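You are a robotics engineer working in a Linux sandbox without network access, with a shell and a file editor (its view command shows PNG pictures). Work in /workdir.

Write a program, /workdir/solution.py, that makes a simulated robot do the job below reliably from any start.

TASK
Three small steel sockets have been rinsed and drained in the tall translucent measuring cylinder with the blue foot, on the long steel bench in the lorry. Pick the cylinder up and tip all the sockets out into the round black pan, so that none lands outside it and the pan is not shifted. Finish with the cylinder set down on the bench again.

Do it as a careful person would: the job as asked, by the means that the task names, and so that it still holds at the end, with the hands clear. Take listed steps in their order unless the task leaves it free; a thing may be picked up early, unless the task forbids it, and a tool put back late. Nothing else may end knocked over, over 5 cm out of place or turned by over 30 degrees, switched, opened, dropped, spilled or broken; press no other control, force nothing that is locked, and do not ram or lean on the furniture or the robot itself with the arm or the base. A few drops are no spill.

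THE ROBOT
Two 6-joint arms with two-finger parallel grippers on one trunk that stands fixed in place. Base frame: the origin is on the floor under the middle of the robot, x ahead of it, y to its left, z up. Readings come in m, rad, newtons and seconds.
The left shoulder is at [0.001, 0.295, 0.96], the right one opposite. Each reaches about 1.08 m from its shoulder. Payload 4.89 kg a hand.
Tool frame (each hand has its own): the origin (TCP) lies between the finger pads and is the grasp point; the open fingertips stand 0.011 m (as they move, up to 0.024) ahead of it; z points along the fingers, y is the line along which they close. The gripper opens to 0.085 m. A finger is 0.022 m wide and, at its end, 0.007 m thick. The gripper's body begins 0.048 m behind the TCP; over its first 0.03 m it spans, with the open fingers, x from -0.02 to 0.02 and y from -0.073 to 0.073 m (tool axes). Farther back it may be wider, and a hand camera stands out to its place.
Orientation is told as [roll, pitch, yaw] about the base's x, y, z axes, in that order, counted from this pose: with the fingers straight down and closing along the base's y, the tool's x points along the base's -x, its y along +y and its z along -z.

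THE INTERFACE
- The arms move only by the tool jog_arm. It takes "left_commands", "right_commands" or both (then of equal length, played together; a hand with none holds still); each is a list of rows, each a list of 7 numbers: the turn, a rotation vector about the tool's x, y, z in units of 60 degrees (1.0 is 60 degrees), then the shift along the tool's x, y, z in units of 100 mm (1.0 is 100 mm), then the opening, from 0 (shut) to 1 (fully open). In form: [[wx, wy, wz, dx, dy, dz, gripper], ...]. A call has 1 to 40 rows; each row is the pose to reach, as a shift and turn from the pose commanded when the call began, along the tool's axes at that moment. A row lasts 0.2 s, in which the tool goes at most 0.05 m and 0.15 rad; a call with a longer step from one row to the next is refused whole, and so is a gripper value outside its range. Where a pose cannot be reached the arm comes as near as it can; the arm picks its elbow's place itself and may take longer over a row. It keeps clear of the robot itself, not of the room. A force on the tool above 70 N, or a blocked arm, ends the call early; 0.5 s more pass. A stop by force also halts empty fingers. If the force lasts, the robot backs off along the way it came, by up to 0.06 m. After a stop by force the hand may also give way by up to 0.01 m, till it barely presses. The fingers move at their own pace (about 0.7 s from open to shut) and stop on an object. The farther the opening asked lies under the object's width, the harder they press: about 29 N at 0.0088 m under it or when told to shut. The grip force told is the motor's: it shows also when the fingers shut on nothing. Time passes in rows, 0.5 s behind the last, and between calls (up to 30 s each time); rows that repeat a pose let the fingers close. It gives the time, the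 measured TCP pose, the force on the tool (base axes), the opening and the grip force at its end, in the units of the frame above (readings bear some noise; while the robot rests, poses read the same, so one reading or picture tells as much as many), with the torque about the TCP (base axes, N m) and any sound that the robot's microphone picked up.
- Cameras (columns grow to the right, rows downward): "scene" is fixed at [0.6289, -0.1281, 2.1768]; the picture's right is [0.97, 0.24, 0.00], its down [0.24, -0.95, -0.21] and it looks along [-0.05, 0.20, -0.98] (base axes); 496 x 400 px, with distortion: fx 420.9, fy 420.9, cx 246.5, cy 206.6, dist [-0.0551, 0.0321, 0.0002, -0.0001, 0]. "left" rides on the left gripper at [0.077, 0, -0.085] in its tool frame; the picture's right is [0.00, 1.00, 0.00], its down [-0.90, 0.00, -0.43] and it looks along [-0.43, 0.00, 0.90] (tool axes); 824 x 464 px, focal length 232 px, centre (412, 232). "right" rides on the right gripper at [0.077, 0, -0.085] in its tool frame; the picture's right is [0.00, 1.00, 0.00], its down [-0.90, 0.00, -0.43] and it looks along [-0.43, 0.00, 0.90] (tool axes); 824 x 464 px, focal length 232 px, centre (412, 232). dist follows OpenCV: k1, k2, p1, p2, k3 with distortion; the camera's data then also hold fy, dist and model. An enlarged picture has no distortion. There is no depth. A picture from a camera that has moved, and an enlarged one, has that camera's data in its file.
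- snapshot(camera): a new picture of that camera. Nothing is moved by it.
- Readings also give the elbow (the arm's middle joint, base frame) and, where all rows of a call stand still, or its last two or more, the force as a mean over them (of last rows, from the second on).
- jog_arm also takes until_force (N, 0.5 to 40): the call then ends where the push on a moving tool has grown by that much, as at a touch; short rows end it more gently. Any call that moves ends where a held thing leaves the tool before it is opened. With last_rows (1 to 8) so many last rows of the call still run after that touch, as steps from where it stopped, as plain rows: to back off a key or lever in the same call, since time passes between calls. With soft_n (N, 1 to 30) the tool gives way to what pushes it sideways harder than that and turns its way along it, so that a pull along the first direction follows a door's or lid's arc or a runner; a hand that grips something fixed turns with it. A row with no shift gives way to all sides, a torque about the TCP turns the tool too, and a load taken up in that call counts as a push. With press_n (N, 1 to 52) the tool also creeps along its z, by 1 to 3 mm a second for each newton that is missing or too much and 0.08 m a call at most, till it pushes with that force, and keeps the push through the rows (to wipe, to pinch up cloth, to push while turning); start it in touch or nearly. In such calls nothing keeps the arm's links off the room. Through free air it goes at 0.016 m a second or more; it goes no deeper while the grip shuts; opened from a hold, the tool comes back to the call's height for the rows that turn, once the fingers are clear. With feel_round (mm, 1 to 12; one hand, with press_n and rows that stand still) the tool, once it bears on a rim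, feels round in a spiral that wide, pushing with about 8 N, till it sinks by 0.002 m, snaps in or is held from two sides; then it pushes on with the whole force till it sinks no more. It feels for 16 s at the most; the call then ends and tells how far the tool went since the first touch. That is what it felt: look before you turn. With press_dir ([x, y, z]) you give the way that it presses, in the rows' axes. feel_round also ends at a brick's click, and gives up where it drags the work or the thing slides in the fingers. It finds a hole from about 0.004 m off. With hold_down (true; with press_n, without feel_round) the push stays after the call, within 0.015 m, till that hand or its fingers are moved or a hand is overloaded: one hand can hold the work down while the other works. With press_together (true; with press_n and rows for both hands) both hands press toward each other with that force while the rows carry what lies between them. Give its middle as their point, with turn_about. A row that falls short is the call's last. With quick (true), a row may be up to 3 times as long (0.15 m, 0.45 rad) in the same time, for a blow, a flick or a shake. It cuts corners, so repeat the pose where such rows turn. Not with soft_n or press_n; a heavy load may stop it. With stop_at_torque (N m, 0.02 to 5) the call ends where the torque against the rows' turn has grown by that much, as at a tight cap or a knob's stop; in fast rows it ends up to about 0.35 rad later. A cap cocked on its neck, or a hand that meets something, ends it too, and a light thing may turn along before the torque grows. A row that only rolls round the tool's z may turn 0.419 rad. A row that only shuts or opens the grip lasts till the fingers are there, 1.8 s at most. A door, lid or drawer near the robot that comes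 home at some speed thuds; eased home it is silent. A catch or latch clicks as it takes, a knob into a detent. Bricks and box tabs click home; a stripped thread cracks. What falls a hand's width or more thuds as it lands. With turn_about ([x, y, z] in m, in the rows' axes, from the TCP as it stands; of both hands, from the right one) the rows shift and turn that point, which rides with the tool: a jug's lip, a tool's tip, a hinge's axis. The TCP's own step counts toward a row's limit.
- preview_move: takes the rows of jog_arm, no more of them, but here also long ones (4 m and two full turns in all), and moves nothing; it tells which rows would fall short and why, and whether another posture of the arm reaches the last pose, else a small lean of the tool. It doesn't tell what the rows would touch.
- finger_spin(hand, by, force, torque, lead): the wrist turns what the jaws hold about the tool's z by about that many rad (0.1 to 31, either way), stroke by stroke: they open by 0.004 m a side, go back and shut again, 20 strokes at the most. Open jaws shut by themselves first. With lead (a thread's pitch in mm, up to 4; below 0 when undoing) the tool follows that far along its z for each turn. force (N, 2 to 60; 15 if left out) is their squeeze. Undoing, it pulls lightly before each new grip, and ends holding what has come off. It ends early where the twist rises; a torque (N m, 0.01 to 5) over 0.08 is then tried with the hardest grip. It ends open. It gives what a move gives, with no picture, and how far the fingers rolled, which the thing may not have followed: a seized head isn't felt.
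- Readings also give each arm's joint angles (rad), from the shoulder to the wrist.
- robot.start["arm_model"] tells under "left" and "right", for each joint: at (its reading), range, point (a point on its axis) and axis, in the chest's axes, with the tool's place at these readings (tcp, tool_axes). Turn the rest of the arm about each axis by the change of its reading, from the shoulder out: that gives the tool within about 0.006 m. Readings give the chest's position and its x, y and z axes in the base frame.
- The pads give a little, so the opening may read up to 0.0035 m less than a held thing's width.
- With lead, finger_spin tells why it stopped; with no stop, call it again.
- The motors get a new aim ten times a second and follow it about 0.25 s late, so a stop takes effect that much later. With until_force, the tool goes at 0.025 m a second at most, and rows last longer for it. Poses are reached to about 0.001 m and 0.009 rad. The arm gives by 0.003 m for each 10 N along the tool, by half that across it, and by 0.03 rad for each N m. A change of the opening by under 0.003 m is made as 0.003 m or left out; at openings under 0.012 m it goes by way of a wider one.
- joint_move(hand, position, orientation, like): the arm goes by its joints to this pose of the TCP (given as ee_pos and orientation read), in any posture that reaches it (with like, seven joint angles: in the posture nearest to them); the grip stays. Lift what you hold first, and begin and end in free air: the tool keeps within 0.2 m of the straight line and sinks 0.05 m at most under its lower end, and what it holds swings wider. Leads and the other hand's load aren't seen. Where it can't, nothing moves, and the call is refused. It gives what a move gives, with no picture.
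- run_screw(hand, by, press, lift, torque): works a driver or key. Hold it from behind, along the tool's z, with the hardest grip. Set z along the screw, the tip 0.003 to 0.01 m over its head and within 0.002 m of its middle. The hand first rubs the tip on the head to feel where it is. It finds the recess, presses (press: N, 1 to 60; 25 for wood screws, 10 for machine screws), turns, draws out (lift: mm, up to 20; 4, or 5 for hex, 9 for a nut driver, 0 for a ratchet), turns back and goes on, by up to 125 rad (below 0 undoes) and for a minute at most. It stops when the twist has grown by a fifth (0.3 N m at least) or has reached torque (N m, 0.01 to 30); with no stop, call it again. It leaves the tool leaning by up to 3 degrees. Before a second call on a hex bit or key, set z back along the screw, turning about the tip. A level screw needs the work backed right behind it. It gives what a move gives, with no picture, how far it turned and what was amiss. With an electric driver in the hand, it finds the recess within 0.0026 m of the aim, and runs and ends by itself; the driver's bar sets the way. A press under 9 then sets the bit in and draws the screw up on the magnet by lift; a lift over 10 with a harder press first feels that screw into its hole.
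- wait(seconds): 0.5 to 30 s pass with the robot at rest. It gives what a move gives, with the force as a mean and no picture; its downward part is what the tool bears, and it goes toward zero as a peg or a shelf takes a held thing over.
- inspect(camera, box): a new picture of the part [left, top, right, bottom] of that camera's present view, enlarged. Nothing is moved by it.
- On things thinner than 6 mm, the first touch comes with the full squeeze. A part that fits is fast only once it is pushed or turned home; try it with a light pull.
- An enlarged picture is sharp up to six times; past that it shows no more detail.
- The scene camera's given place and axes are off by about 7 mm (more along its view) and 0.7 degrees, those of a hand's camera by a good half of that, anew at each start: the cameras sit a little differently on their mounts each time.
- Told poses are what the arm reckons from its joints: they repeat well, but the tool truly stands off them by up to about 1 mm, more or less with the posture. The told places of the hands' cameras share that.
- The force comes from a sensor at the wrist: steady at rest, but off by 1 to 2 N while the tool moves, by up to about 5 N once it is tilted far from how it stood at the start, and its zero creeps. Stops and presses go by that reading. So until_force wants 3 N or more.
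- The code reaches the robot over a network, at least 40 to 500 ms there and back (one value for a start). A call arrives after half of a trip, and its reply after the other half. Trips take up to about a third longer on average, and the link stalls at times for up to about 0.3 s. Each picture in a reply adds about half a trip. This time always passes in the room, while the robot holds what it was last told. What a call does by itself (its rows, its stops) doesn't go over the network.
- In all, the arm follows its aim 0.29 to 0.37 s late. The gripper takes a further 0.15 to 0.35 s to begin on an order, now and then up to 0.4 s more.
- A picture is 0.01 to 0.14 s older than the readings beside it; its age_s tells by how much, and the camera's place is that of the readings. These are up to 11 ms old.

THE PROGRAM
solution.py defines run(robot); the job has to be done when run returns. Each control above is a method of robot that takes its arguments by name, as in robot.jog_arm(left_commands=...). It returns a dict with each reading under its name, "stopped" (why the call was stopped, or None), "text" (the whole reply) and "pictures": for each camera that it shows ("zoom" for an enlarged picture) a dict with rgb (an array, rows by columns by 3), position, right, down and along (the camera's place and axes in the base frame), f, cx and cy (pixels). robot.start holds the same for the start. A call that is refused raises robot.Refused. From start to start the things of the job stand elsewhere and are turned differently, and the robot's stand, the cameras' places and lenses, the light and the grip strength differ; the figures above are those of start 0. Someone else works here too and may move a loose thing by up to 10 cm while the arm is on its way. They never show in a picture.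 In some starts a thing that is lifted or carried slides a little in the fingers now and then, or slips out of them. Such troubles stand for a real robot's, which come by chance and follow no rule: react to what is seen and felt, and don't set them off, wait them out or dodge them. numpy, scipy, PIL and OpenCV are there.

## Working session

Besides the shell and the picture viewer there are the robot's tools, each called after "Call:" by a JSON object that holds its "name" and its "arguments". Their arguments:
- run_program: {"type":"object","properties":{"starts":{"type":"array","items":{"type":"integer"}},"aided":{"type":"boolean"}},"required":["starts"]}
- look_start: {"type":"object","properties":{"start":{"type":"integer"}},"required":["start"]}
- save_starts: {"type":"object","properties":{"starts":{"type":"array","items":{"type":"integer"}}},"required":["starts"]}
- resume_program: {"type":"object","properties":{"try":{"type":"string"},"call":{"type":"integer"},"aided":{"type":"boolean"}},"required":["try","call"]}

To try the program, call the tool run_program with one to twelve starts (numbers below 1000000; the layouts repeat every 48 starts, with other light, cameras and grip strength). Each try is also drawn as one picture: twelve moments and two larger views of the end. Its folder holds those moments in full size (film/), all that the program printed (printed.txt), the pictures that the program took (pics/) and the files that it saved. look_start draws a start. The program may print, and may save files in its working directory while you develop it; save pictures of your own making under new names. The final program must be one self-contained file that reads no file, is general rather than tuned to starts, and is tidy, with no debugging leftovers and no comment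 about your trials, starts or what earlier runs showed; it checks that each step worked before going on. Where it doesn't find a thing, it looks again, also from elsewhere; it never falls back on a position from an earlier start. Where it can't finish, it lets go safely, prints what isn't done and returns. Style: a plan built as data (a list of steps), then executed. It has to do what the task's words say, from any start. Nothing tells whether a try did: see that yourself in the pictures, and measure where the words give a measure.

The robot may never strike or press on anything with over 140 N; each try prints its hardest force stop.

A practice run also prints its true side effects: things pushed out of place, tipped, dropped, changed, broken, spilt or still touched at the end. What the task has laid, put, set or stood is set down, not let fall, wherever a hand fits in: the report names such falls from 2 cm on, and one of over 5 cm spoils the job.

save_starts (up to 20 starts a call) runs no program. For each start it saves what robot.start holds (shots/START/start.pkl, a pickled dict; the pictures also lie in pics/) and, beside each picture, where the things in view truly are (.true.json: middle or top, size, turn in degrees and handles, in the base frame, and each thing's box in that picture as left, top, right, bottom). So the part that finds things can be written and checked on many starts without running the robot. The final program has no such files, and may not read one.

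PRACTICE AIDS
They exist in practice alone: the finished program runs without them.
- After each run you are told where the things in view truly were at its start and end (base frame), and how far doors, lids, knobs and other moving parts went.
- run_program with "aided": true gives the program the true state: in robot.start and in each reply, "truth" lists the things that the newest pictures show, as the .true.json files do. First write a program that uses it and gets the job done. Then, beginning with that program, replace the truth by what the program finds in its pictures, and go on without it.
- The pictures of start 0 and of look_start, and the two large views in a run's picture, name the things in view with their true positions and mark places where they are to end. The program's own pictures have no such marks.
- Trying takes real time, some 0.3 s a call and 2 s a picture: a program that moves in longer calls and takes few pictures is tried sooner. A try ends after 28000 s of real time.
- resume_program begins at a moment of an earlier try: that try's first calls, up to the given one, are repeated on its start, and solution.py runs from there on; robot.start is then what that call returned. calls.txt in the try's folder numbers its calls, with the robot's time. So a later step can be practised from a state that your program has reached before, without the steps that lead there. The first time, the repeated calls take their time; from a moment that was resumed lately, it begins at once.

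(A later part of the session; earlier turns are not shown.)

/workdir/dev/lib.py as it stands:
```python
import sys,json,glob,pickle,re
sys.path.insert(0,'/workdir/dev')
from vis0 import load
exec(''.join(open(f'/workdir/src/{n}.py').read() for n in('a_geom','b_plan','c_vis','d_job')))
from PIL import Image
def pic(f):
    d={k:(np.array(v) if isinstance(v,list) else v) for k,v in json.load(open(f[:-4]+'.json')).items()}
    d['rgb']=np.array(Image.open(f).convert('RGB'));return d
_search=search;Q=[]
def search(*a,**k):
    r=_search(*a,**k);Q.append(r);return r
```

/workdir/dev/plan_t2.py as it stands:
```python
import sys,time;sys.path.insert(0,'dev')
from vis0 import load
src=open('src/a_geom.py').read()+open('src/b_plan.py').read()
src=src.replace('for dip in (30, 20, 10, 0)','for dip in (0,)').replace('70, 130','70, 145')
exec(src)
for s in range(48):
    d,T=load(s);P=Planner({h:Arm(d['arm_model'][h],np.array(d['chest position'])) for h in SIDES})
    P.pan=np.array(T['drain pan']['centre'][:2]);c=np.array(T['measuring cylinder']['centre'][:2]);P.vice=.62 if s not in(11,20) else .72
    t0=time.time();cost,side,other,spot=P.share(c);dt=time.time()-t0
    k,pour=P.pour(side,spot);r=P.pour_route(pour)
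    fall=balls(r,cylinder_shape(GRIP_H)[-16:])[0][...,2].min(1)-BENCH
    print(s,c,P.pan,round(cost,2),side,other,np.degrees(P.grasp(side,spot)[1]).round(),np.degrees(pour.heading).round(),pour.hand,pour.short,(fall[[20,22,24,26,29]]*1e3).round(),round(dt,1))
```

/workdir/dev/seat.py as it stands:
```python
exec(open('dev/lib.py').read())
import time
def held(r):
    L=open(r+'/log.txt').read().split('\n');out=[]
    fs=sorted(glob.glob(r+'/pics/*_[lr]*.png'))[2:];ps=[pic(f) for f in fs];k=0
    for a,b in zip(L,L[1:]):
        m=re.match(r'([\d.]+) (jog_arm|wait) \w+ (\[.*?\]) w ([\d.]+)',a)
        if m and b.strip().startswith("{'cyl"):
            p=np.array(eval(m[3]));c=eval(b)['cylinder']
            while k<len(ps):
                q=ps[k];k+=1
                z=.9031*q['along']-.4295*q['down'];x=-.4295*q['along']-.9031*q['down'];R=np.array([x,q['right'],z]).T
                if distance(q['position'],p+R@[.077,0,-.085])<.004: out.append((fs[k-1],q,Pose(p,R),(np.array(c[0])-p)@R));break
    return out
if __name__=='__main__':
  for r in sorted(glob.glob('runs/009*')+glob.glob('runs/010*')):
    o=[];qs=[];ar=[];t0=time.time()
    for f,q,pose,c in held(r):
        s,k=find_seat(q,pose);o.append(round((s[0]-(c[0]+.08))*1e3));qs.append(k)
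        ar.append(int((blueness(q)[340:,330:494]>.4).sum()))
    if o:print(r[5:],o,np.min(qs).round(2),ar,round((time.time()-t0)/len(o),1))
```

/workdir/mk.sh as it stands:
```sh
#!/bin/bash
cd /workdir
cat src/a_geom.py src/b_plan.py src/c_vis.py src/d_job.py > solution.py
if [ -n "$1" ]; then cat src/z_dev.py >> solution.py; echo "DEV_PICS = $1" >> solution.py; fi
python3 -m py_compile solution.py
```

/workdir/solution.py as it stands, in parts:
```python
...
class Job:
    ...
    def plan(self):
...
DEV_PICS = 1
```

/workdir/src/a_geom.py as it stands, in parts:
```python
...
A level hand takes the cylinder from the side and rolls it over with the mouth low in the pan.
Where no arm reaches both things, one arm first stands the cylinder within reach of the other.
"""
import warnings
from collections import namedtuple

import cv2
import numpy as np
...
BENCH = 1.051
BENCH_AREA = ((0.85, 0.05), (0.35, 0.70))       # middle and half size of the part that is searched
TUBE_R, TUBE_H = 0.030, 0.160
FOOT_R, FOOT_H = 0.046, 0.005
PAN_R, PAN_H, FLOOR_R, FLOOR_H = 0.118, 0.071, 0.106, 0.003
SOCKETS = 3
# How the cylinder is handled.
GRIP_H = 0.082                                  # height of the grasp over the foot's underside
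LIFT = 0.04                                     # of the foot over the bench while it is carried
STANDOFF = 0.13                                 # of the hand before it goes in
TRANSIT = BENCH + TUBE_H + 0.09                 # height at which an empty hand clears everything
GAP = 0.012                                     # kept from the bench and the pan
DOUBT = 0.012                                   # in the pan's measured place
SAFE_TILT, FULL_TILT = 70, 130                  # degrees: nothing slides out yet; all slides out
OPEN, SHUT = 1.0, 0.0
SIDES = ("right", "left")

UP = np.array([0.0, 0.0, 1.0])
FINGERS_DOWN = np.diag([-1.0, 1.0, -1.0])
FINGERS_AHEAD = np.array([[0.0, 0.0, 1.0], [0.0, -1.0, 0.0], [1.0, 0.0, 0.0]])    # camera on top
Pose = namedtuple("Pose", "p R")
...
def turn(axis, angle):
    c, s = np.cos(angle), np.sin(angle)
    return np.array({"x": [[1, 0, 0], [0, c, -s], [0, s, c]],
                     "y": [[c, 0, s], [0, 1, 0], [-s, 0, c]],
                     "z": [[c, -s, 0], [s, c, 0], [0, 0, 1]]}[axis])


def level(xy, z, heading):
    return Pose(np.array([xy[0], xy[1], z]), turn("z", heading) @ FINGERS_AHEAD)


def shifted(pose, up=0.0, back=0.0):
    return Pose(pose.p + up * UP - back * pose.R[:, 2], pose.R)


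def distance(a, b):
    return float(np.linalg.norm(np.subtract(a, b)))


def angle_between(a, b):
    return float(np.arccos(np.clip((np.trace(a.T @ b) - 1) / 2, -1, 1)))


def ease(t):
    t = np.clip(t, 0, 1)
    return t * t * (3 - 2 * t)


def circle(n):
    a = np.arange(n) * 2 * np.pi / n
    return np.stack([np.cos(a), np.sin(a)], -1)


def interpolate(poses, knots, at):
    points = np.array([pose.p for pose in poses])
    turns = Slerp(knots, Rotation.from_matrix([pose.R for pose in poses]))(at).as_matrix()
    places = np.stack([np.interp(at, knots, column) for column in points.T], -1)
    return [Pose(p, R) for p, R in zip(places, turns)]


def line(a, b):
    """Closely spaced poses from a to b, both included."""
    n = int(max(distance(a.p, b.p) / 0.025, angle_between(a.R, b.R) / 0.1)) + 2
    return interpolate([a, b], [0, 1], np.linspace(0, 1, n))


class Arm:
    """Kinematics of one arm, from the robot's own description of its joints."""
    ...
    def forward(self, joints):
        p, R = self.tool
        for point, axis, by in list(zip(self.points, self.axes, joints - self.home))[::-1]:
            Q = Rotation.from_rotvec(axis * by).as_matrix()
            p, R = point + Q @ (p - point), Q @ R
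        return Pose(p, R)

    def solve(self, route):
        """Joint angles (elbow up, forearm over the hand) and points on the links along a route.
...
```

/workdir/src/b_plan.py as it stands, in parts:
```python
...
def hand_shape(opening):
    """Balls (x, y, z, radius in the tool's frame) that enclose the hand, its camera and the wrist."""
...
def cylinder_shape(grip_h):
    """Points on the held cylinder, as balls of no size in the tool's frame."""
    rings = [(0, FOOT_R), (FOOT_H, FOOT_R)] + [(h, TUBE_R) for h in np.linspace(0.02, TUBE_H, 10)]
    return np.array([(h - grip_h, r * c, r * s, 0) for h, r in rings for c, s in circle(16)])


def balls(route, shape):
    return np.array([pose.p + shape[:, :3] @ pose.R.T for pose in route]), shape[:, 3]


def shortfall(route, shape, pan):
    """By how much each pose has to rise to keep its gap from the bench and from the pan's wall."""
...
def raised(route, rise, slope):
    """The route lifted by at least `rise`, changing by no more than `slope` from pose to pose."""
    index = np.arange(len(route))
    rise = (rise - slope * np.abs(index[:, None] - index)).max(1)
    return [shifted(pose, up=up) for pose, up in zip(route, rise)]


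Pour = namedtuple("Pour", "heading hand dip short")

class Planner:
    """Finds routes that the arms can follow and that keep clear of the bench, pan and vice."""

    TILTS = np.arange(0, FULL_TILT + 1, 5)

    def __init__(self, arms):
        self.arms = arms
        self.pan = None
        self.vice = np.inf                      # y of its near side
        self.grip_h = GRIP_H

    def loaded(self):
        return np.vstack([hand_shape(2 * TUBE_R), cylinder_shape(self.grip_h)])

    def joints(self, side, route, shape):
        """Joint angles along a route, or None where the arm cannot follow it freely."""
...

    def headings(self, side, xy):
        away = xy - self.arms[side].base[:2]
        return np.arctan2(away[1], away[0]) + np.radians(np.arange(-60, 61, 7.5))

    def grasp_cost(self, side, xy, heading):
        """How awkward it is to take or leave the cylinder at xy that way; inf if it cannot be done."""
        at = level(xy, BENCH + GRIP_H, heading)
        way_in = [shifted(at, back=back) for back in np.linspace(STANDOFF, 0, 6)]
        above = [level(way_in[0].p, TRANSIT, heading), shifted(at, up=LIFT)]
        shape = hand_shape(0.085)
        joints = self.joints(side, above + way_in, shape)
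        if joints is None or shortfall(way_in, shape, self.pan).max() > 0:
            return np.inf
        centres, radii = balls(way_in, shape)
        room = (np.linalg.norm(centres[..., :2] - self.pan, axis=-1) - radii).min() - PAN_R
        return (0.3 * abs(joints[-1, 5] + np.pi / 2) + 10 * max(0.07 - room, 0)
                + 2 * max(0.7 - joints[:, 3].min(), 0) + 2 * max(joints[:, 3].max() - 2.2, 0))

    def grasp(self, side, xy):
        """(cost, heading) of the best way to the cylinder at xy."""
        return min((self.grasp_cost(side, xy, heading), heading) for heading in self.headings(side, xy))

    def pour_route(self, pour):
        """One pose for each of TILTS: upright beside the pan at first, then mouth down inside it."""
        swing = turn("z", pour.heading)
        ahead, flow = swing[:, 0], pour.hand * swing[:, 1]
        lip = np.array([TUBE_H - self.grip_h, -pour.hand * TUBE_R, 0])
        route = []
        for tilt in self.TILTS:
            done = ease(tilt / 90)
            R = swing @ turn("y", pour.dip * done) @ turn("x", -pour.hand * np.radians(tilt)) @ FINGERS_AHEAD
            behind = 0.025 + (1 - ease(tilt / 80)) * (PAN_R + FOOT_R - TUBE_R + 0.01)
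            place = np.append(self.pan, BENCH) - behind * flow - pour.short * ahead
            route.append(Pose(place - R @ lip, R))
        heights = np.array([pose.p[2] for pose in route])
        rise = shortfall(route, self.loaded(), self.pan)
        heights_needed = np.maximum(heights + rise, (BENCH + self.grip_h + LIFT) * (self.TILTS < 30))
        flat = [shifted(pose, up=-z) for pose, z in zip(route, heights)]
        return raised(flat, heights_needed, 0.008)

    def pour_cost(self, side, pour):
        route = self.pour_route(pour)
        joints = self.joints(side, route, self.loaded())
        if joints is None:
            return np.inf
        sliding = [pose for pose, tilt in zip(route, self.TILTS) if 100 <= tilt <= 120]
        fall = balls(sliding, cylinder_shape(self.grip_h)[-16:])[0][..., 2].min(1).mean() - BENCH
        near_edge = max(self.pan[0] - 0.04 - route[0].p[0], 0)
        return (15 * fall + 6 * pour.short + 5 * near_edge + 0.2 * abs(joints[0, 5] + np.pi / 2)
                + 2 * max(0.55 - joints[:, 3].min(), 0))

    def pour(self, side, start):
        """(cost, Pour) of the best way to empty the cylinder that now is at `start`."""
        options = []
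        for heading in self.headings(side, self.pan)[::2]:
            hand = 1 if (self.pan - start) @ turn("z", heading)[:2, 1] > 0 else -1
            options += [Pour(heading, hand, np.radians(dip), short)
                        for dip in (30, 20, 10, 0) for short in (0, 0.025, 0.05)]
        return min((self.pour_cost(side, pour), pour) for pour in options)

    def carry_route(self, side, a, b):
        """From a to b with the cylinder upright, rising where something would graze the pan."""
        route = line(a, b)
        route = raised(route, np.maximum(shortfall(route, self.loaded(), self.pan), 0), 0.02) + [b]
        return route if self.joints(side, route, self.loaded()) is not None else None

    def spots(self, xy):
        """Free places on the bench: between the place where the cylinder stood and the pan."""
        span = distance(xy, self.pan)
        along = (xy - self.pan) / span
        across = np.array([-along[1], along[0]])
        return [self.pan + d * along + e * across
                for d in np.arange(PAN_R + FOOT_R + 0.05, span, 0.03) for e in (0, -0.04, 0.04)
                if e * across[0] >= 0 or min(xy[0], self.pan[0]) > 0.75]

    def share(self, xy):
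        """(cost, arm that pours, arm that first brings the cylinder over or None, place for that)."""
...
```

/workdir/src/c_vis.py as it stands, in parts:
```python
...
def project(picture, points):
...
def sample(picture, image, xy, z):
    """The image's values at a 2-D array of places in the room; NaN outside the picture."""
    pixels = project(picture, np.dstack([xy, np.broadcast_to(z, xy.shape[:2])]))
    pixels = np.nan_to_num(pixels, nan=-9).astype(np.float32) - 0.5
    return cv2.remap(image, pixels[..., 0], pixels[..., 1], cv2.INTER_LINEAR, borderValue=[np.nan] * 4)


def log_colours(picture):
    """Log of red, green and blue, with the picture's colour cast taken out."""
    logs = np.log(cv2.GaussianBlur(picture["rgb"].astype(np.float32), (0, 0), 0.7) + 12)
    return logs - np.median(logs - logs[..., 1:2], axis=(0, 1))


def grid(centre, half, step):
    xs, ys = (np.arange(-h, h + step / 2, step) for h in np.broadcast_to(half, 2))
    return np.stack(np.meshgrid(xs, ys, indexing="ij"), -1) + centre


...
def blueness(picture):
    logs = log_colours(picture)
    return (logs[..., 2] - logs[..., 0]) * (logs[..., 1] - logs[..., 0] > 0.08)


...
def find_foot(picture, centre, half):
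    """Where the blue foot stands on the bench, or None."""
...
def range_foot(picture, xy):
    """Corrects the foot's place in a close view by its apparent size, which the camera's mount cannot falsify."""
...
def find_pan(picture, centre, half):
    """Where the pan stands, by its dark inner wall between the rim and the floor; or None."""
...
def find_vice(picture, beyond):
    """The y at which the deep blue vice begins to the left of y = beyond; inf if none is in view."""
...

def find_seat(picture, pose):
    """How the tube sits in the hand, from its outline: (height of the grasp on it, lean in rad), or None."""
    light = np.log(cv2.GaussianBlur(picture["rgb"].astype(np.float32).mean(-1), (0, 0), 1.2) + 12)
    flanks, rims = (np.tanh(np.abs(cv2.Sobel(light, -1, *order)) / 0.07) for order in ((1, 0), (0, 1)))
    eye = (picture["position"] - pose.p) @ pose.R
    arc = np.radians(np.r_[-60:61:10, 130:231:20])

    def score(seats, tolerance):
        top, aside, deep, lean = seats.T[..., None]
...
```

```bash
cd /workdir && mkdir -p old && cp -r src old/src_v1 && python3 - <<'EOF'
import re
a=open('src/a_geom.py').read()
a=a.replace('''import warnings
from collections import namedtuple
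''','''import warnings
from collections import namedtuple
from contextlib import suppress
''')
a=a.replace('''Where no arm reaches both things, one arm first stands the cylinder within reach of the other.
"""''','''Where no arm reaches both things, one arm first stands the cylinder within reach of the other.
After any trouble the cylinder is set down, the bench is looked at again and a new plan is made.
"""''')
a=a.replace('''GRIP_H = 0.082                                  # height of the grasp over the foot's underside
''','''GRIP_H = 0.082                                  # height of the grasp over the foot's underside
SLID_H = 0.105                                  # what to allow for once it has slid down in the fingers
LOWEST = 0.06                                   # that a level hand may come to the bench
''')
a=a.replace('''SAFE_TILT, FULL_TILT = 70, 130                  # degrees: nothing slides out yet; all slides out
''','''TIPPING = ((70, 0.35), (95, 0.25), (125, 0.08), (145, 0.25))    # up to this tilt in degrees, at rad/s
''')
a=a.replace('''SIDES = ("right", "left")
''','''SIDES = ("right", "left")
CAMERAS = ("scene", "left", "right")
ROUNDS, POURS = 10, 2                           # at the most
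''')
open('src/a_geom.py','w').write(a)

b=open('src/b_plan.py').read()
b=b.replace('"heading hand dip short"','"heading hand short"')
b=b.replace('np.arange(0, FULL_TILT + 1, 5)','np.arange(0, TIPPING[-1][0] + 1, 5)')
b=b.replace('''            done = ease(tilt / 90)
            R = swing @ turn("y", pour.dip * done) @ turn("x", -pour.hand * np.radians(tilt)) @ FINGERS_AHEAD
''','''            R = swing @ turn("x", -pour.hand * np.radians(tilt)) @ FINGERS_AHEAD
''')
b=b.replace('''            options += [Pour(heading, hand, np.radians(dip), short)
                        for dip in (30, 20, 10, 0) for short in (0, 0.025, 0.05)]
''','''            options += [Pour(heading, hand, short) for short in (0, 0.025, 0.05)]
''')
b=b.replace('''        sliding = [pose for pose, tilt in zip(route, self.TILTS) if 100 <= tilt <= 120]
        fall = balls(sliding, cylinder_shape(self.grip_h)[-16:])[0][..., 2].min(1).mean() - BENCH
''','')
b=b.replace('''        return (15 * fall + 6 * pour.short + 5 * near_edge + 0.2 * abs(joints[0, 5] + np.pi / 2)
''','''        return (6 * pour.short + 5 * near_edge + 0.2 * abs(joints[0, 5] + np.pi / 2)
''')
b=b.replace('''    def carry_route(self, side, a, b):''','''    def carry_route(self, a, b):''')
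b=b.replace('''        route = raised(route, np.maximum(shortfall(route, self.loaded(), self.pan), 0), 0.02) + [b]
        return route if self.joints(side, route, self.loaded()) is not None else None
''','''        return raised(route, np.maximum(shortfall(route, self.loaded(), self.pan), 0), 0.02) + [b]
''')
b=b.replace('''    def headings(self, side, xy):''','''    def free(self, side, route):
        """Whether the open hand can follow a route."""
        shape = hand_shape(OPENING)
        return shortfall(route, shape, self.pan).max() <= 0 and self.joints(side, route, shape) is not None

    def headings(self, side, xy):''')
b=b.replace('hand_shape(0.085)','hand_shape(OPENING)')
b=b.replace('''    def pour_route(self, pour):''','''    def views(self, side, xy, heading):
        """Poses from which to look at the cylinder: one from the side if there is room, then one head on."""
        def view(by):
            return shifted(level(xy, BENCH + GRIP_H + 0.062, heading + by), back=STANDOFF)

        for by in (0.55, -0.55, 0.4, -0.4):
            if self.free(side, [level(view(by).p, TRANSIT, heading + by)] + line(view(by), view(0))):
                return [view(by), view(0)]
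        return [view(0)]

    def pour_route(self, pour):''')
b=b.replace('''    def spots(self, xy):''','''    def spot_near(self, side, wish):
        """The place on the bench nearest to `wish` where that hand can leave the cylinder, or None."""
        for spot in [wish] + [wish + reach * way for reach in np.arange(0.02, 0.25, 0.02) for way in circle(12)]:
            if (spot[0] >= min(wish[0], 0.7) and distance(spot, self.pan) > PAN_R + FOOT_R + 0.03
                    and np.isfinite(self.grasp(side, spot)[0])):
                return spot
        return None

    def spots(self, xy):''')
open('src/b_plan.py','w').write(b)
a=open('src/a_geom.py').read()
a=a.replace('''OPEN, SHUT = 1.0, 0.0
''','''OPENING = 0.085                                 # of the fingers
OPEN, SHUT = 1.0, 0.0
''')
open('src/a_geom.py','w').write(a)

c=open('src/c_vis.py').read()
c=c[:c.index('def find_seat')]+'''def foot_in_view(picture, pose):
    """How much blue a hand's camera sees where the foot is if the hand holds the cylinder rightly."""
    places = grid(pose.p[:2], FOOT_R, 0.001)
    return int((sample(picture, blueness(picture), places, pose.p[2] - GRIP_H + FOOT_H) > 0.4).sum())


def find_sockets(picture, pan):
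    """Places of the sockets from the pan's middle, by their blue bands in an enlarged picture."""
    step = 0.0005
    offsets = grid((0, 0), FLOOR_R + 0.004, step)
    logs = log_colours(picture)
    blue = sample(picture, logs[..., 2] - logs[..., 0], pan + offsets, BENCH + 0.012)
    inside = (np.linalg.norm(offsets, axis=-1) < FLOOR_R + 0.004) & np.isfinite(blue)
    count, labels = cv2.connectedComponents((inside & (blue > np.median(blue[inside]) + 0.25)).astype(np.uint8))
    sockets = []
    for band in (offsets[labels == label] for label in range(1, count)):
        if 18e-6 < len(band) * step ** 2 < 200e-6:
            length = np.ptp(band @ circle(16).T, axis=0).max()
            sockets += [band.mean(0)] * (2 if length > 0.021 else 1)        # two bands may touch
    return sockets


'''
open('src/c_vis.py','w').write(c)
EOF
cat > src/d_job.py <<'EOF'
# ------------------------------------------------------------------------------------- doing

class Retry(Exception):
    """A step did not work out: look again and make a new plan."""


class GiveUp(Exception):
    """The job cannot be finished."""


class Job:
    ASIDE = np.array([-0.35, -0.25, 0, 1.15, 0.90, np.pi / 2, -0.35])       # fingers down, out of the way
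    READY = np.array([-0.25, -0.30, 0, 1.75, -0.12, -1.32, 0.0])            # fingers ahead, over everything

    def __init__(self, robot):
        self.robot = robot
        self.state = robot.start
        chest = np.array(self.state["chest position"])
        self.arms = {side: Arm(self.state["arm_model"][side], chest) for side in SIDES}
        self.planner = Planner(self.arms)
        self.grip = {side: OPEN for side in SIDES}
        self.bias = np.zeros(2)                 # true place less the scene camera's
        self.cylinder = None                    # where it stands, or last stood
        self.standing = False                   # seen upright on the bench since it was last handled
        self.foot_seen = 0                      # by the hand's camera as the fingers took hold
        self.pours = 0
        self.in_pan = 0                         # sockets seen there

    # Moving

    def pose(self, side):
        R = Rotation.from_euler("xyz", self.state[side + "_orientation"]).as_matrix() @ FINGERS_DOWN
        return Pose(np.array(self.state[side + "_ee_pos"]), R)

    def angles(self, side):
        return np.array(self.state[side + "_joint angles"])

    def holding(self, side):
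        return self.grip[side] == SHUT and self.state[side + "_gripper_width"] > TUBE_R

    def jog(self, side, poses, **options):
        now = self.pose(side)
        rows = [[*Rotation.from_matrix(now.R.T @ pose.R).as_rotvec() / np.radians(60),
                 *now.R.T @ (pose.p - now.p) / 0.1, self.grip[side]] for pose in poses]
        self.state = self.robot.jog_arm(**{side + "_commands": np.array(rows).tolist()}, **options)

    def glide(self, side, route, speed=0.14, rate=0.45):
        """Follows a route, starting and stopping gently; speed and rate are means, per second."""
        poses = [self.pose(side)] + list(route)
        times = np.cumsum([0] + [max(distance(a.p, b.p) / speed, angle_between(a.R, b.R) / rate, 1e-4)
                                 for a, b in zip(poses, poses[1:])])
        calls = int(times[-1] / 7.4) + 1
        rows = int(times[-1] / calls / 0.2) + 3
        for call in range(calls):
            at = (call + ease(np.arange(1, rows + 1) / rows)) / calls * times[-1]
            part = interpolate(poses, times, np.minimum(at, times[-1]))
            self.jog(side, part)
            self.confirm(side, part[-1])

    def confirm(self, side, goal):
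        if self.state["stopped"]:
            raise Retry(f"the {side} arm was stopped: {self.state['stopped']}")
        if self.grip[side] == SHUT and not self.holding(side):
            raise Retry(f"the cylinder is not in the {side} hand")
        now = self.pose(side)
        if distance(now.p, goal.p) > 0.012 or angle_between(now.R, goal.R) > 0.08:
            raise Retry(f"the {side} arm fell short of its goal")

    def swing(self, side, goal):
        """Goes straight in joint space, on one side of the wrist's singular posture."""
        self.glide(side, [self.arms[side].forward(joints) for joints in np.linspace(self.angles(side), goal, 20)])

    def cross(self, side, goal):
        """Takes the wrist through its singular posture by a short move of the joints."""
        pose = self.arms[side].forward(goal)
        with warnings.catch_warnings():
            warnings.simplefilter("ignore")                     # gimbal lock does no harm here
            orientation = Rotation.from_matrix(pose.R @ FINGERS_DOWN).as_euler("xyz")
        try:
            self.state = self.robot.joint_move(hand=side, position=pose.p.tolist(),
                                               orientation=orientation.tolist(), like=goal.tolist())
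        except self.robot.Refused:
            self.swing(side, goal)
        if np.abs(self.angles(side) - goal).max() > 0.5:
            raise Retry(f"the {side} wrist did not turn over")

    def set_grip(self, side, grip):
        self.grip[side] = grip
        self.jog(side, [self.pose(side)] * 2)

    # Looking

    def picture(self, camera):
        return self.robot.snapshot(camera=camera)["pictures"][camera]

    def locate(self, find):
        """Where a thing stands, from the first camera that shows it; else looks again from other postures."""
        for steps in ([], [(self.stand_aside,)], [(self.get_ready, side) for side in SIDES]):
            execute(steps)
            for camera in CAMERAS:
                xy = find(self.picture(camera), *BENCH_AREA)
                if xy is not None:
                    return xy + self.bias if camera == "scene" else xy
        return None

    def count_sockets(self):
        """How many lie in the pan. Its wall hides some of its floor, so further cameras add what they see."""
        seen = []
        for camera in CAMERAS:
            picture = self.picture(camera)
            pan = find_pan(picture, self.planner.pan, 0.05)
            if pan is None:
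                continue
            floor = np.column_stack([pan + PAN_R * circle(16), np.full(16, BENCH)])
            outline = np.clip(np.nan_to_num(project(picture, floor)), 0, picture["rgb"].shape[1::-1])
            box = np.concatenate([outline.min(0), outline.max(0)]).astype(int).tolist()
            found = find_sockets(self.robot.inspect(camera=camera, box=box)["pictures"]["zoom"], pan)
            new = [xy for xy in found if all(distance(xy, other) > 0.025 for other in seen)]
            seen = max(seen + new, found, key=len)
            if len(seen) >= SOCKETS:
                break
        return len(seen)

    def survey(self):
        pan = self.locate(find_pan)
        if pan is None:
            raise GiveUp("no camera shows the pan")
        self.planner.pan = pan
        self.planner.vice = min(find_vice(self.robot.start["pictures"][camera], pan[1]) for camera in CAMERAS[:2])
        if self.cylinder is not None:
            self.in_pan = self.count_sockets()
        xy = self.locate(find_foot)
        if xy is None:
            raise GiveUp("no camera shows the cylinder standing on the bench")
        self.cylinder, self.standing = xy, True

    def watch_pan(self):
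        """Measures the pan's place again, unless an arm hides it."""
        xy = find_pan(self.picture("scene"), self.planner.pan - self.bias, 0.13)
        if xy is not None and distance(xy + self.bias, self.planner.pan) > 0.012:
            self.planner.pan = xy + self.bias
            raise Retry("the pan has moved")

    def watch_cylinder(self):
        xy = find_foot(self.picture("scene"), self.cylinder - self.bias, 0.13)
        if xy is not None and distance(xy + self.bias, self.cylinder) > 0.018:
            raise Retry("the cylinder has moved")

    def sight(self, side, expected, tolerance):
        """The cylinder's place as a hand's camera has it."""
        picture = self.picture(side)
        xy = find_foot(picture, expected, 0.15)
        if xy is None:
            raise Retry(f"the {side} camera does not show the cylinder")
        xy = range_foot(picture, xy)
        if distance(xy, expected) > tolerance:
            raise Retry("the cylinder is not where it was")
        return xy

    def has_slid(self, side):
        """Whether the upright cylinder hangs so low in the fingers that its foot is nearly out of view."""
        if foot_in_view(self.picture(side), self.pose(side)) < 0.3 * self.foot_seen:
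            self.planner.grip_h = SLID_H
        return self.planner.grip_h != GRIP_H

    # Steps

    def stand_aside(self):
        for side in SIDES:
            if self.angles(side)[5] > 0 and np.abs(self.angles(side) - self.ASIDE).max() > 0.1:
                self.swing(side, self.ASIDE)

    def get_ready(self, side):
        if self.angles(side)[5] > 0:
            before, after = (self.ASIDE + (self.READY - self.ASIDE) * (bend - self.ASIDE[5])
                             / (self.READY[5] - self.ASIDE[5]) for bend in (0.28, -0.28))
            self.swing(side, before)
            self.cross(side, after)
        self.swing(side, self.READY)

    def approach(self, side):
        """Brings the open hand round the cylinder, measuring its place on the way."""
        cost, heading = self.planner.grasp(side, self.cylinder)
        if not np.isfinite(cost):
            raise Retry(f"the {side} hand has no way to the cylinder")
        views = self.planner.views(side, self.cylinder, heading)
        self.glide(side, [shifted(views[0], up=TRANSIT - views[0].p[2])])
        self.watch_cylinder()
        places = []
        for view in views:
            self.glide(side, [view])
            places.append(self.sight(side, *((places[0], 0.014) if places else (self.cylinder, 0.055))))
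        error = np.zeros(2)
        if len(views) == 2:                     # the error of the camera's mount turns with the hand
            first, second = (view.R[:2, 1:] for view in views)
            error = second @ np.linalg.solve(first - second, places[0] - places[1])
        self.cylinder = places[-1] - error
        seen = find_foot(self.picture("scene"), self.cylinder, 0.05)
        if seen is not None:
            self.planner.pan = self.planner.pan - self.bias + self.cylinder - seen
            self.bias = self.cylinder - seen
        self.watch_pan()
        at = level(self.cylinder, BENCH + GRIP_H, heading)
        self.glide(side, [shifted(at, back=STANDOFF), shifted(at, back=0.07)], speed=0.09)
        self.sight(side, places[-1], 0.009)
        self.glide(side, [at], speed=0.06)

    def pick_up(self, side):
        at = self.pose(side)
        self.standing = False
        self.set_grip(side, SHUT)
        self.confirm(side, at)
        self.planner.grip_h = GRIP_H
        self.foot_seen = foot_in_view(self.picture(side), self.pose(side))
        self.glide(side, [shifted(at, up=LIFT)], speed=0.06)
        self.check_hold(side)

    def check_hold(self, side):
        if self.has_slid(side):
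            raise Retry("the cylinder has slid in the fingers")

    def carry(self, side, goal):
        self.glide(side, self.planner.carry_route(self.pose(side), goal), speed=0.1)

    def tip(self, side):
        self.watch_pan()
        cost, pour = self.planner.pour(side, self.cylinder)
        if not np.isfinite(cost):
            raise Retry(f"the {side} arm does not reach the pan")
        route = self.planner.pour_route(pour)
        self.carry(side, route[0])
        self.check_hold(side)
        reached = 0
        for tilt, rate in TIPPING:
            if reached < 90:
                self.watch_pan()
            self.glide(side, [pose for pose, at in zip(route, self.planner.TILTS) if reached < at <= tilt],
                       speed=0.08, rate=rate)
            reached = tilt
        self.state = self.robot.wait(seconds=1.0)
        self.pours += 1
        self.glide(side, route[::-1], speed=0.1)
        self.has_slid(side)

    def set_down(self, side, wish):
        spot = self.planner.spot_near(side, wish)
        spot = self.cylinder if spot is None else spot
        heading = self.planner.grasp(side, spot)[1]
        self.carry(side, level(spot, BENCH + self.planner.grip_h + LIFT, heading))
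        for _ in range(3):                      # a touch that comes early counts only if it comes again
            top = self.pose(side)
            steps = np.linspace(0, BENCH + LOWEST - top.p[2], 21)[1:]
            self.jog(side, [shifted(top, up=up) for up in steps], until_force=4)
            z = self.pose(side).p[2]
            if z < BENCH + GRIP_H + 0.008 or z > top.p[2] - 0.006:
                break
        self.cylinder, self.planner.grip_h = self.pose(side).p[:2], GRIP_H
        self.set_grip(side, OPEN)

    def withdraw(self, side):
        if self.grip[side] == SHUT:
            self.set_grip(side, OPEN)
        back = shifted(self.pose(side), back=0.07)
        if self.planner.free(side, [back]):
            self.glide(side, [back], speed=0.08)
        now = self.pose(side)
        self.glide(side, [shifted(now, up=max(TRANSIT - now.p[2], 0))])
        self.glide(side, [self.arms[side].forward(self.READY)])

    # Plans: lists of (step, arguments...)

    def plan_to_clear(self):
        """Empties the hands and takes them up from the bench."""
        steps = []
        for side in SIDES:
            place = self.pose(side).p
            if self.holding(side):
                steps.append((self.set_down, side, place[:2]))
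            if self.grip[side] == SHUT or place[2] < TRANSIT + 0.005:
                steps.append((self.withdraw, side))
        return steps

    def plan_to_pour(self):
        if self.pours >= POURS:
            raise GiveUp("tipping the cylinder again brought no more sockets into view")
        cost, side, helper, spot = self.planner.share(self.cylinder)
        if not np.isfinite(cost):
            raise GiveUp("the arms cannot bring the cylinder over the pan")
        steps = [(self.stand_aside,)]
        if helper:
            steps += [(self.get_ready, helper), (self.approach, helper), (self.pick_up, helper),
                      (self.set_down, helper, spot), (self.withdraw, helper)]
        return steps + [(self.get_ready, side), (self.approach, side), (self.pick_up, side),
                        (self.tip, side), (self.set_down, side, spot), (self.withdraw, side)]

    def undone(self):
        parts = []
        if self.in_pan < SOCKETS:
            parts.append(f"{self.in_pan} of {SOCKETS} sockets were seen in the pan")
        if not self.standing:
            parts.append("the cylinder was not seen standing on the bench")
        return parts


def execute(steps):
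    for step, *arguments in steps:
        step(*arguments)


def run(robot):
    job = Job(robot)
    for _ in range(ROUNDS):
        try:
            execute(job.plan_to_clear())
            job.survey()
            if not job.undone():
                print("Done: the sockets lie in the pan and the cylinder stands on the bench.")
                return
            execute(job.plan_to_pour())
        except (Retry, robot.Refused) as trouble:
            print(f"Looking again, because {trouble}.")
        except GiveUp as reason:
            print(f"Giving up, because {reason}.")
            break
    with suppress(Retry, robot.Refused):
        execute(job.plan_to_clear())
    print("Not done: " + "; ".join(job.undone()) + ".")
EOF
cat > src/z_dev.py <<'EOF'


# ---- dev wrapper
_run = run
import builtins as _b
_log = open('log.txt', 'w')
def log(*a): _b.print(*a, file=_log, flush=True)
def print(*a): log('SAY', *a); _b.print(*a)
def _truth(r):
    return {t['name'].replace('measuring ', '').replace('drain ', '').replace(' mm socket', ''): (t['centre'], t.get('tilt')) for t in r.get('truth') or [] if 'vice' not in t['name']}
class _Spy:
    def __init__(s, robot): s.r = robot; s.start = robot.start; s.Refused = robot.Refused; s.side = 'right'
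    def __getattr__(s, name):
        def f(**kw):
            try: r = getattr(s.r, name)(**kw)
            except s.Refused as e:
                log('REFUSED', name, e); raise
            if name in ('jog_arm', 'joint_move', 'wait'):
                s.side = h = kw.get('hand') or ('left' if 'left_commands' in kw else 'right' if 'right_commands' in kw else s.side)
                extra = [l for l in r['text'].split('\n') if not l.startswith(('left', 'right', 'chest', 'time', 'stopped'))]
                log(r['time'], name, h, r[h + '_ee_pos'], 'w', r[h + '_gripper_width'], r[h + '_grip_force'], 'F', r[h + '_wrist_force'], r[h + '_torque'], r['stopped'], extra)
                if DEV_PICS and name != 'joint_move' and r[h + '_gripper_width'] < .08:
                    t = s.r.snapshot(camera='scene'); log('      ', _truth(t))
            elif 'truth' in r: log('   pic', kw.get('camera'), _truth(r))
            return r
        return f
def _wrap(name):
    g = globals()[name]
    def f(*a, **k):
        r = g(*a, **k); log('   ', name, np.round(r, 4).tolist() if isinstance(r, (np.ndarray, float, list)) else r); return r
    globals()[name] = f
def _step(name):
    g = getattr(Job, name)
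    def f(self, *a):
        log('STEP', name, *a); r = g(self, *a); log('  END', name, self.cylinder, self.planner.pan, self.bias); return r
    setattr(Job, name, f)
def run(robot):
    for n in [n for n in globals() if n.startswith(('find_', 'range_', 'foot_in')) or n == 'search']: _wrap(n)
    for n in ('survey', 'approach', 'pick_up', 'tip', 'set_down', 'withdraw'): _step(n)
    _run(_Spy(robot))
EOF
./mk.sh 1 && cat > dev/count.py <<'EOF'
exec(open('dev/seat.py').read().split("if __name__")[0])
for r in sorted(glob.glob('runs/009*')+glob.glob('runs/010*')):
    fs=sorted(glob.glob(r+'/pics/*zoom.png'))
    if not fs: continue
    p=pic(fs[0]);s=pic(sorted(glob.glob(r+'/pics/*scene.png'))[-1])
    xy=find_pan(s,*BENCH_AREA);print(r,len(find_sockets(p,xy)),[(foot_in_view(q,pose),int(-c[0]*1e3)) for f,q,pose,c in held(r) if pose.R[2,0]>.99])
EOF
python3 dev/count.py; sed -i 's/^src=src.replace.*//; s/^    print(s,c.*/    h=P.grasp(side,spot)[1];print(s,round(cost,2),side,other,np.degrees(h).round(),np.degrees(pour.heading).round(),pour.short,len(P.views(side,spot,h)),len(P.views(other,c,P.grasp(other,c)[1])) if other else "",(P.spot_near(side,r[0].p[:2])-r[0].p[:2]).round(2),round(dt,1))/' dev/plan_t2.py; python3 dev/plan_t2.py | paste - -
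```

```text
runs/009_start12 3 [(179, 2), (172, 1), (179, 2), (175, 2), (379, 1), (396, 2), (412, 1), (410, 2), (406, 1), (396, 2)]
runs/009_start14 3 [(533, 1), (545, 1), (520, 1), (294, 8), (236, 11), (235, 11)]
runs/009_start21 3 [(348, 2), (332, 2), (506, 2), (505, 3), (393, 3), (414, 2)]
runs/009_start26 3 [(231, 2), (226, 2), (234, 2), (239, 2), (289, 2), (299, 2), (291, 2), (299, 2), (291, 2), (288, 2)]
runs/009_start4 3 [(947, 2), (955, 1), (1032, 2), (1042, 1), (968, 1), (973, 2)]
runs/009_start7 3 [(646, 1), (643, 1), (681, 1), (697, 2), (651, 1), (654, 2)]
runs/010_start101 3 [(1504, 2), (1507, 1), (1609, 2), (1629, 1), (1609, 1), (1586, 2)]
runs/010_start102 4 [(477, 1), (476, 1), (527, 1), (548, 1), (494, 2), (489, 1)]
runs/010_start105 3 [(484, 2), (481, 1), (551, 1), (564, 1), (511, 1), (493, 2)]
runs/010_start106 3 [(344, 1), (334, 1), (338, 2), (320, 2), (507, 2), (530, 2), (535, 1), (539, 2), (539, 2), (518, 2)]
runs/010_start107 3 [(196, 1), (173, 1), (187, 1), (181, 1), (204, 1), (199, 2)]
runs/010_start109 3 [(552, 2), (558, 1), (543, 1), (558, 2), (569, 1), (566, 2)]
runs/010_start111 3 [(800, 1), (805, 1), (844, 1), (868, 2), (793, 2), (796, 1)]
runs/010_start112 3 [(290, 2), (270, 2), (299, 2), (322, 2), (281, 2), (297, 2)]
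runs/010_start113 3 [(557, 2), (544, 2), (475, 2), (506, 3), (562, 2), (562, 3)]
runs/010_start116 4 [(426, 1), (422, 2), (0, 42), (52, 40), (37, 40), (9, 39)]
0 0.1 right None 10.0 22.0 0 2  [0. 0.] 0.6	1 0.04 left None -29.0 1.0 0 2  [0. 0.] 0.6
2 0.05 left None -41.0 -12.0 0 2  [0. 0.] 1.0	3 0.1 left None -43.0 -15.0 0 2  [0. 0.] 0.8
4 0.45 left None -33.0 -17.0 0 2  [-0.02  0.  ] 0.5	5 0.04 right None 12.0 29.0 0 2  [0. 0.] 0.6
6 0.16 left None -32.0 -6.0 0 2  [0. 0.] 0.7	7 0.08 right None 1.0 15.0 0 2  [0. 0.] 0.4
8 0.05 right None 4.0 19.0 0 2  [0. 0.] 0.4	9 0.34 right None 5.0 18.0 0.05 2  [0. 0.] 0.7
10 2.49 left right -21.0 -14.0 0 2 2 [-0.02  0.  ] 0.4	11 0.04 left None -24.0 0.0 0 2  [0. 0.] 0.5
12 2.33 left right -18.0 -6.0 0 2 2 [-0.02  0.  ] 0.5	13 0.05 right None 7.0 11.0 0 2  [0. 0.] 0.4
14 0.33 right None 6.0 25.0 0.05 2  [0. 0.] 0.5	15 0.27 left None -39.0 -22.0 0 2  [-0.02  0.  ] 0.6
16 0.07 right None -0.0 9.0 0 2  [0. 0.] 0.4	17 0.19 right None 8.0 29.0 0.025 2  [0. 0.] 0.6
18 0.05 right None 4.0 14.0 0 2  [0. 0.] 0.5	19 0.34 right None 11.0 23.0 0.05 2  [0. 0.] 0.6
20 0.04 left None -22.0 4.0 0 2  [0. 0.] 0.6	21 1.23 left None -35.0 -18.0 0.05 2  [0. 0.] 0.3
22 0.02 left None -31.0 -7.0 0 2  [-0.02  0.  ] 0.7	23 0.06 right None 15.0 16.0 0 2  [0. 0.] 0.4
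24 0.18 left None -37.0 -21.0 0 2  [0. 0.] 0.5	25 0.03 left None -27.0 0.0 0 2  [0. 0.] 0.7
26 2.41 left right -19.0 -10.0 0.025 2 2 [-0.02  0.  ] 0.5	27 0.03 left None -30.0 -11.0 0 2  [0. 0.] 0.9
28 0.04 right None 11.0 29.0 0 2  [0. 0.] 0.6	29 0.41 left None -33.0 -16.0 0 2  [-0.02  0.  ] 0.5
30 2.04 left right -21.0 -9.0 0 2 2 [0. 0.] 0.6	31 0.35 right None -6.0 14.0 0.05 2  [0. 0.] 0.5
32 0.61 right None 4.0 27.0 0.05 2  [0. 0.] 0.6	33 0.06 right None -3.0 0.0 0 2  [0. 0.] 0.3
34 0.11 left None -39.0 -5.0 0 2  [-0.02  0.  ] 0.6	35 0.03 left None -32.0 -8.0 0 2  [0. 0.] 0.5
36 0.2 right None -0.0 13.0 0.025 2  [0. 0.] 0.5	37 0.05 right None 2.0 -0.0 0 2  [0. 0.] 0.3
38 2.15 left right -18.0 -5.0 0 2 2 [-0.02  0.  ] 0.5	39 0.12 left None -26.0 -2.0 0 2  [-0.02  0.  ] 0.4
40 0.05 right None 4.0 10.0 0 2  [0. 0.] 0.4	41 0.06 right None 14.0 10.0 0 2  [0. 0.] 0.4
42 0.03 left None -24.0 -5.0 0 2  [-0.02  0.  ] 0.5	43 0.16 right None 28.0 28.0 0 2  [0. 0.] 0.3
44 2.44 left right -19.0 -10.0 0.025 2 2 [-0.02  0.  ] 0.5	45 0.06 right None 5.0 21.0 0 2  [0.02 0.  ] 0.4
46 0.15 left None -38.0 -19.0 0 2  [-0.02  0.  ] 0.6	47 0.1 left None -30.0 -2.0 0 2  [-0.02  0.  ] 0.4
```

```bash
cd /workdir && cat > dev/count2.py <<'EOF'
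exec(open('dev/lib.py').read())
def bands(picture, pan):
    step = 0.0005
    offsets = grid((0, 0), FLOOR_R + 0.004, step)
    logs = log_colours(picture)
    blue = sample(picture, logs[..., 2] - logs[..., 0], pan + offsets, BENCH + 0.012)
    inside = (np.linalg.norm(offsets, axis=-1) < FLOOR_R + 0.004) & np.isfinite(blue)
    count, labels = cv2.connectedComponents((inside & (blue > np.median(blue[inside]) + 0.25)).astype(np.uint8))
    return sorted([(round(len(b)/4),round(np.ptp(b @ circle(16).T, axis=0).max()*1e3)) for b in (offsets[labels == label] for label in range(1, count)) if len(b)>20],reverse=True)
if __name__=='__main__':
  for r in sorted(glob.glob('runs/009*')+glob.glob('runs/010*')):
    fs=sorted(glob.glob(r+'/pics/*zoom.png'))
    if not fs: continue
    p=pic(fs[0]);s=pic(sorted(glob.glob(r+'/pics/*scene.png'))[-1])
    xy=find_pan(s,*BENCH_AREA);print(r,bands(p,xy))
EOF
python3 dev/count2.py
```

```text
runs/009_start12 [(71, 19), (50, 15), (42, 14)]
runs/009_start14 [(82, 22), (78, 15), (9, 4), (7, 3), (7, 3)]
runs/009_start21 [(91, 20), (59, 16), (58, 17)]
runs/009_start26 [(74, 21), (55, 15), (53, 17)]
runs/009_start4 [(88, 19), (58, 15), (54, 14)]
runs/009_start7 [(85, 21), (50, 14), (46, 15)]
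runs/010_start101 [(72, 19), (59, 16), (54, 14), (15, 6), (6, 3)]
runs/010_start102 [(73, 22), (64, 16), (36, 12)]
runs/010_start105 [(75, 20), (60, 16), (50, 15), (18, 7)]
runs/010_start106 [(73, 20), (66, 16), (50, 15)]
runs/010_start107 [(73, 19), (64, 16), (56, 14)]
runs/010_start109 [(78, 20), (62, 16), (51, 14)]
runs/010_start111 [(82, 20), (68, 15), (66, 17)]
runs/010_start112 [(86, 21), (64, 16), (54, 15)]
runs/010_start113 [(66, 20), (60, 15), (40, 13), (8, 4)]
runs/010_start116 [(94, 21), (60, 16), (54, 14)]
```

```bash
cd /workdir && python3 - <<'EOF'
c=open('src/c_vis.py').read()
c=c.replace('18e-6 < len','25e-6 < len').replace('length > 0.021','length > 0.025')
open('src/c_vis.py','w').write(c)
d=open('src/d_job.py').read()
d=d.replace('''        self.set_grip(side, SHUT)
        self.confirm(side, at)
''','''        self.set_grip(side, SHUT)
        if abs(self.state[side + "_gripper_width"] - 2 * TUBE_R) > 0.005:
            self.set_grip(side, OPEN)
            raise Retry("the fingers did not close across the tube")
''')
open('src/d_job.py','w').write(d)
EOF
./mk.sh 1; cat > dev/rep.py <<'EOF'
import sys,glob,re,numpy as np
# per run: grasp error (mm, along/aside), in-hand offsets, messages
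for r in sorted(sum((glob.glob(f'runs/{a}*') for a in sys.argv[1:]),[])):
    try:L=open(r+'/log.txt').read().split('\n')
    except: continue
    o=[];say=[];truth=None;g=[];rf=[];fv=[];so=[];t=0
    for a,b in zip(L,L[1:]):
        m=re.match(r'([\d.]+) (jog_arm|wait) \w+ (\[.*?\]) w ([\d.]+)',a)
        if m:t=m[1]
        if m and b.strip().startswith("{'cyl"):
            c=eval(b)['cylinder'];o.append(int(np.linalg.norm(np.array(c[0])-eval(m[3]))*1e3))
        if a.startswith('   pic') and "'cylinder'" in a: truth=eval(a[a.index('{'):])
        if 'range_foot' in a: rf.append(np.array(eval(a[a.index('['):])))
        if 'END approach' in a:
            v=[np.array(x.split(),float) for x in re.findall(r'\[(.*?)\]',a)]
            s=f'step {np.linalg.norm(rf[-2]-rf[-3])*1e3:.0f},{np.linalg.norm(rf[-1]-rf[-2])*1e3:.0f}' if len(rf)>2 else ''
            if truth: s+=f' raw {np.linalg.norm(rf[-1]-truth["cylinder"][0][:2])*1e3:.0f} err {np.linalg.norm(v[0]-truth["cylinder"][0][:2])*1e3:.0f}'
            if truth and 'pan' in truth: s+=f' pan {np.linalg.norm(v[1]-truth["pan"][0][:2])*1e3:.0f}'
            g.append(s)
        if 'foot_in_view' in a: fv.append(int(a.split()[-1]))
        if 'find_sockets' in a: so.append(len(eval(a[a.index('['):])))
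        if a.startswith(('SAY','REFUSED')) and 'Done' not in a:say.append(a[:130])
    print(r[5:],t,g,'off',max(o) if o else '',fv,so,*say)
EOF
```

```text
(no output)
```

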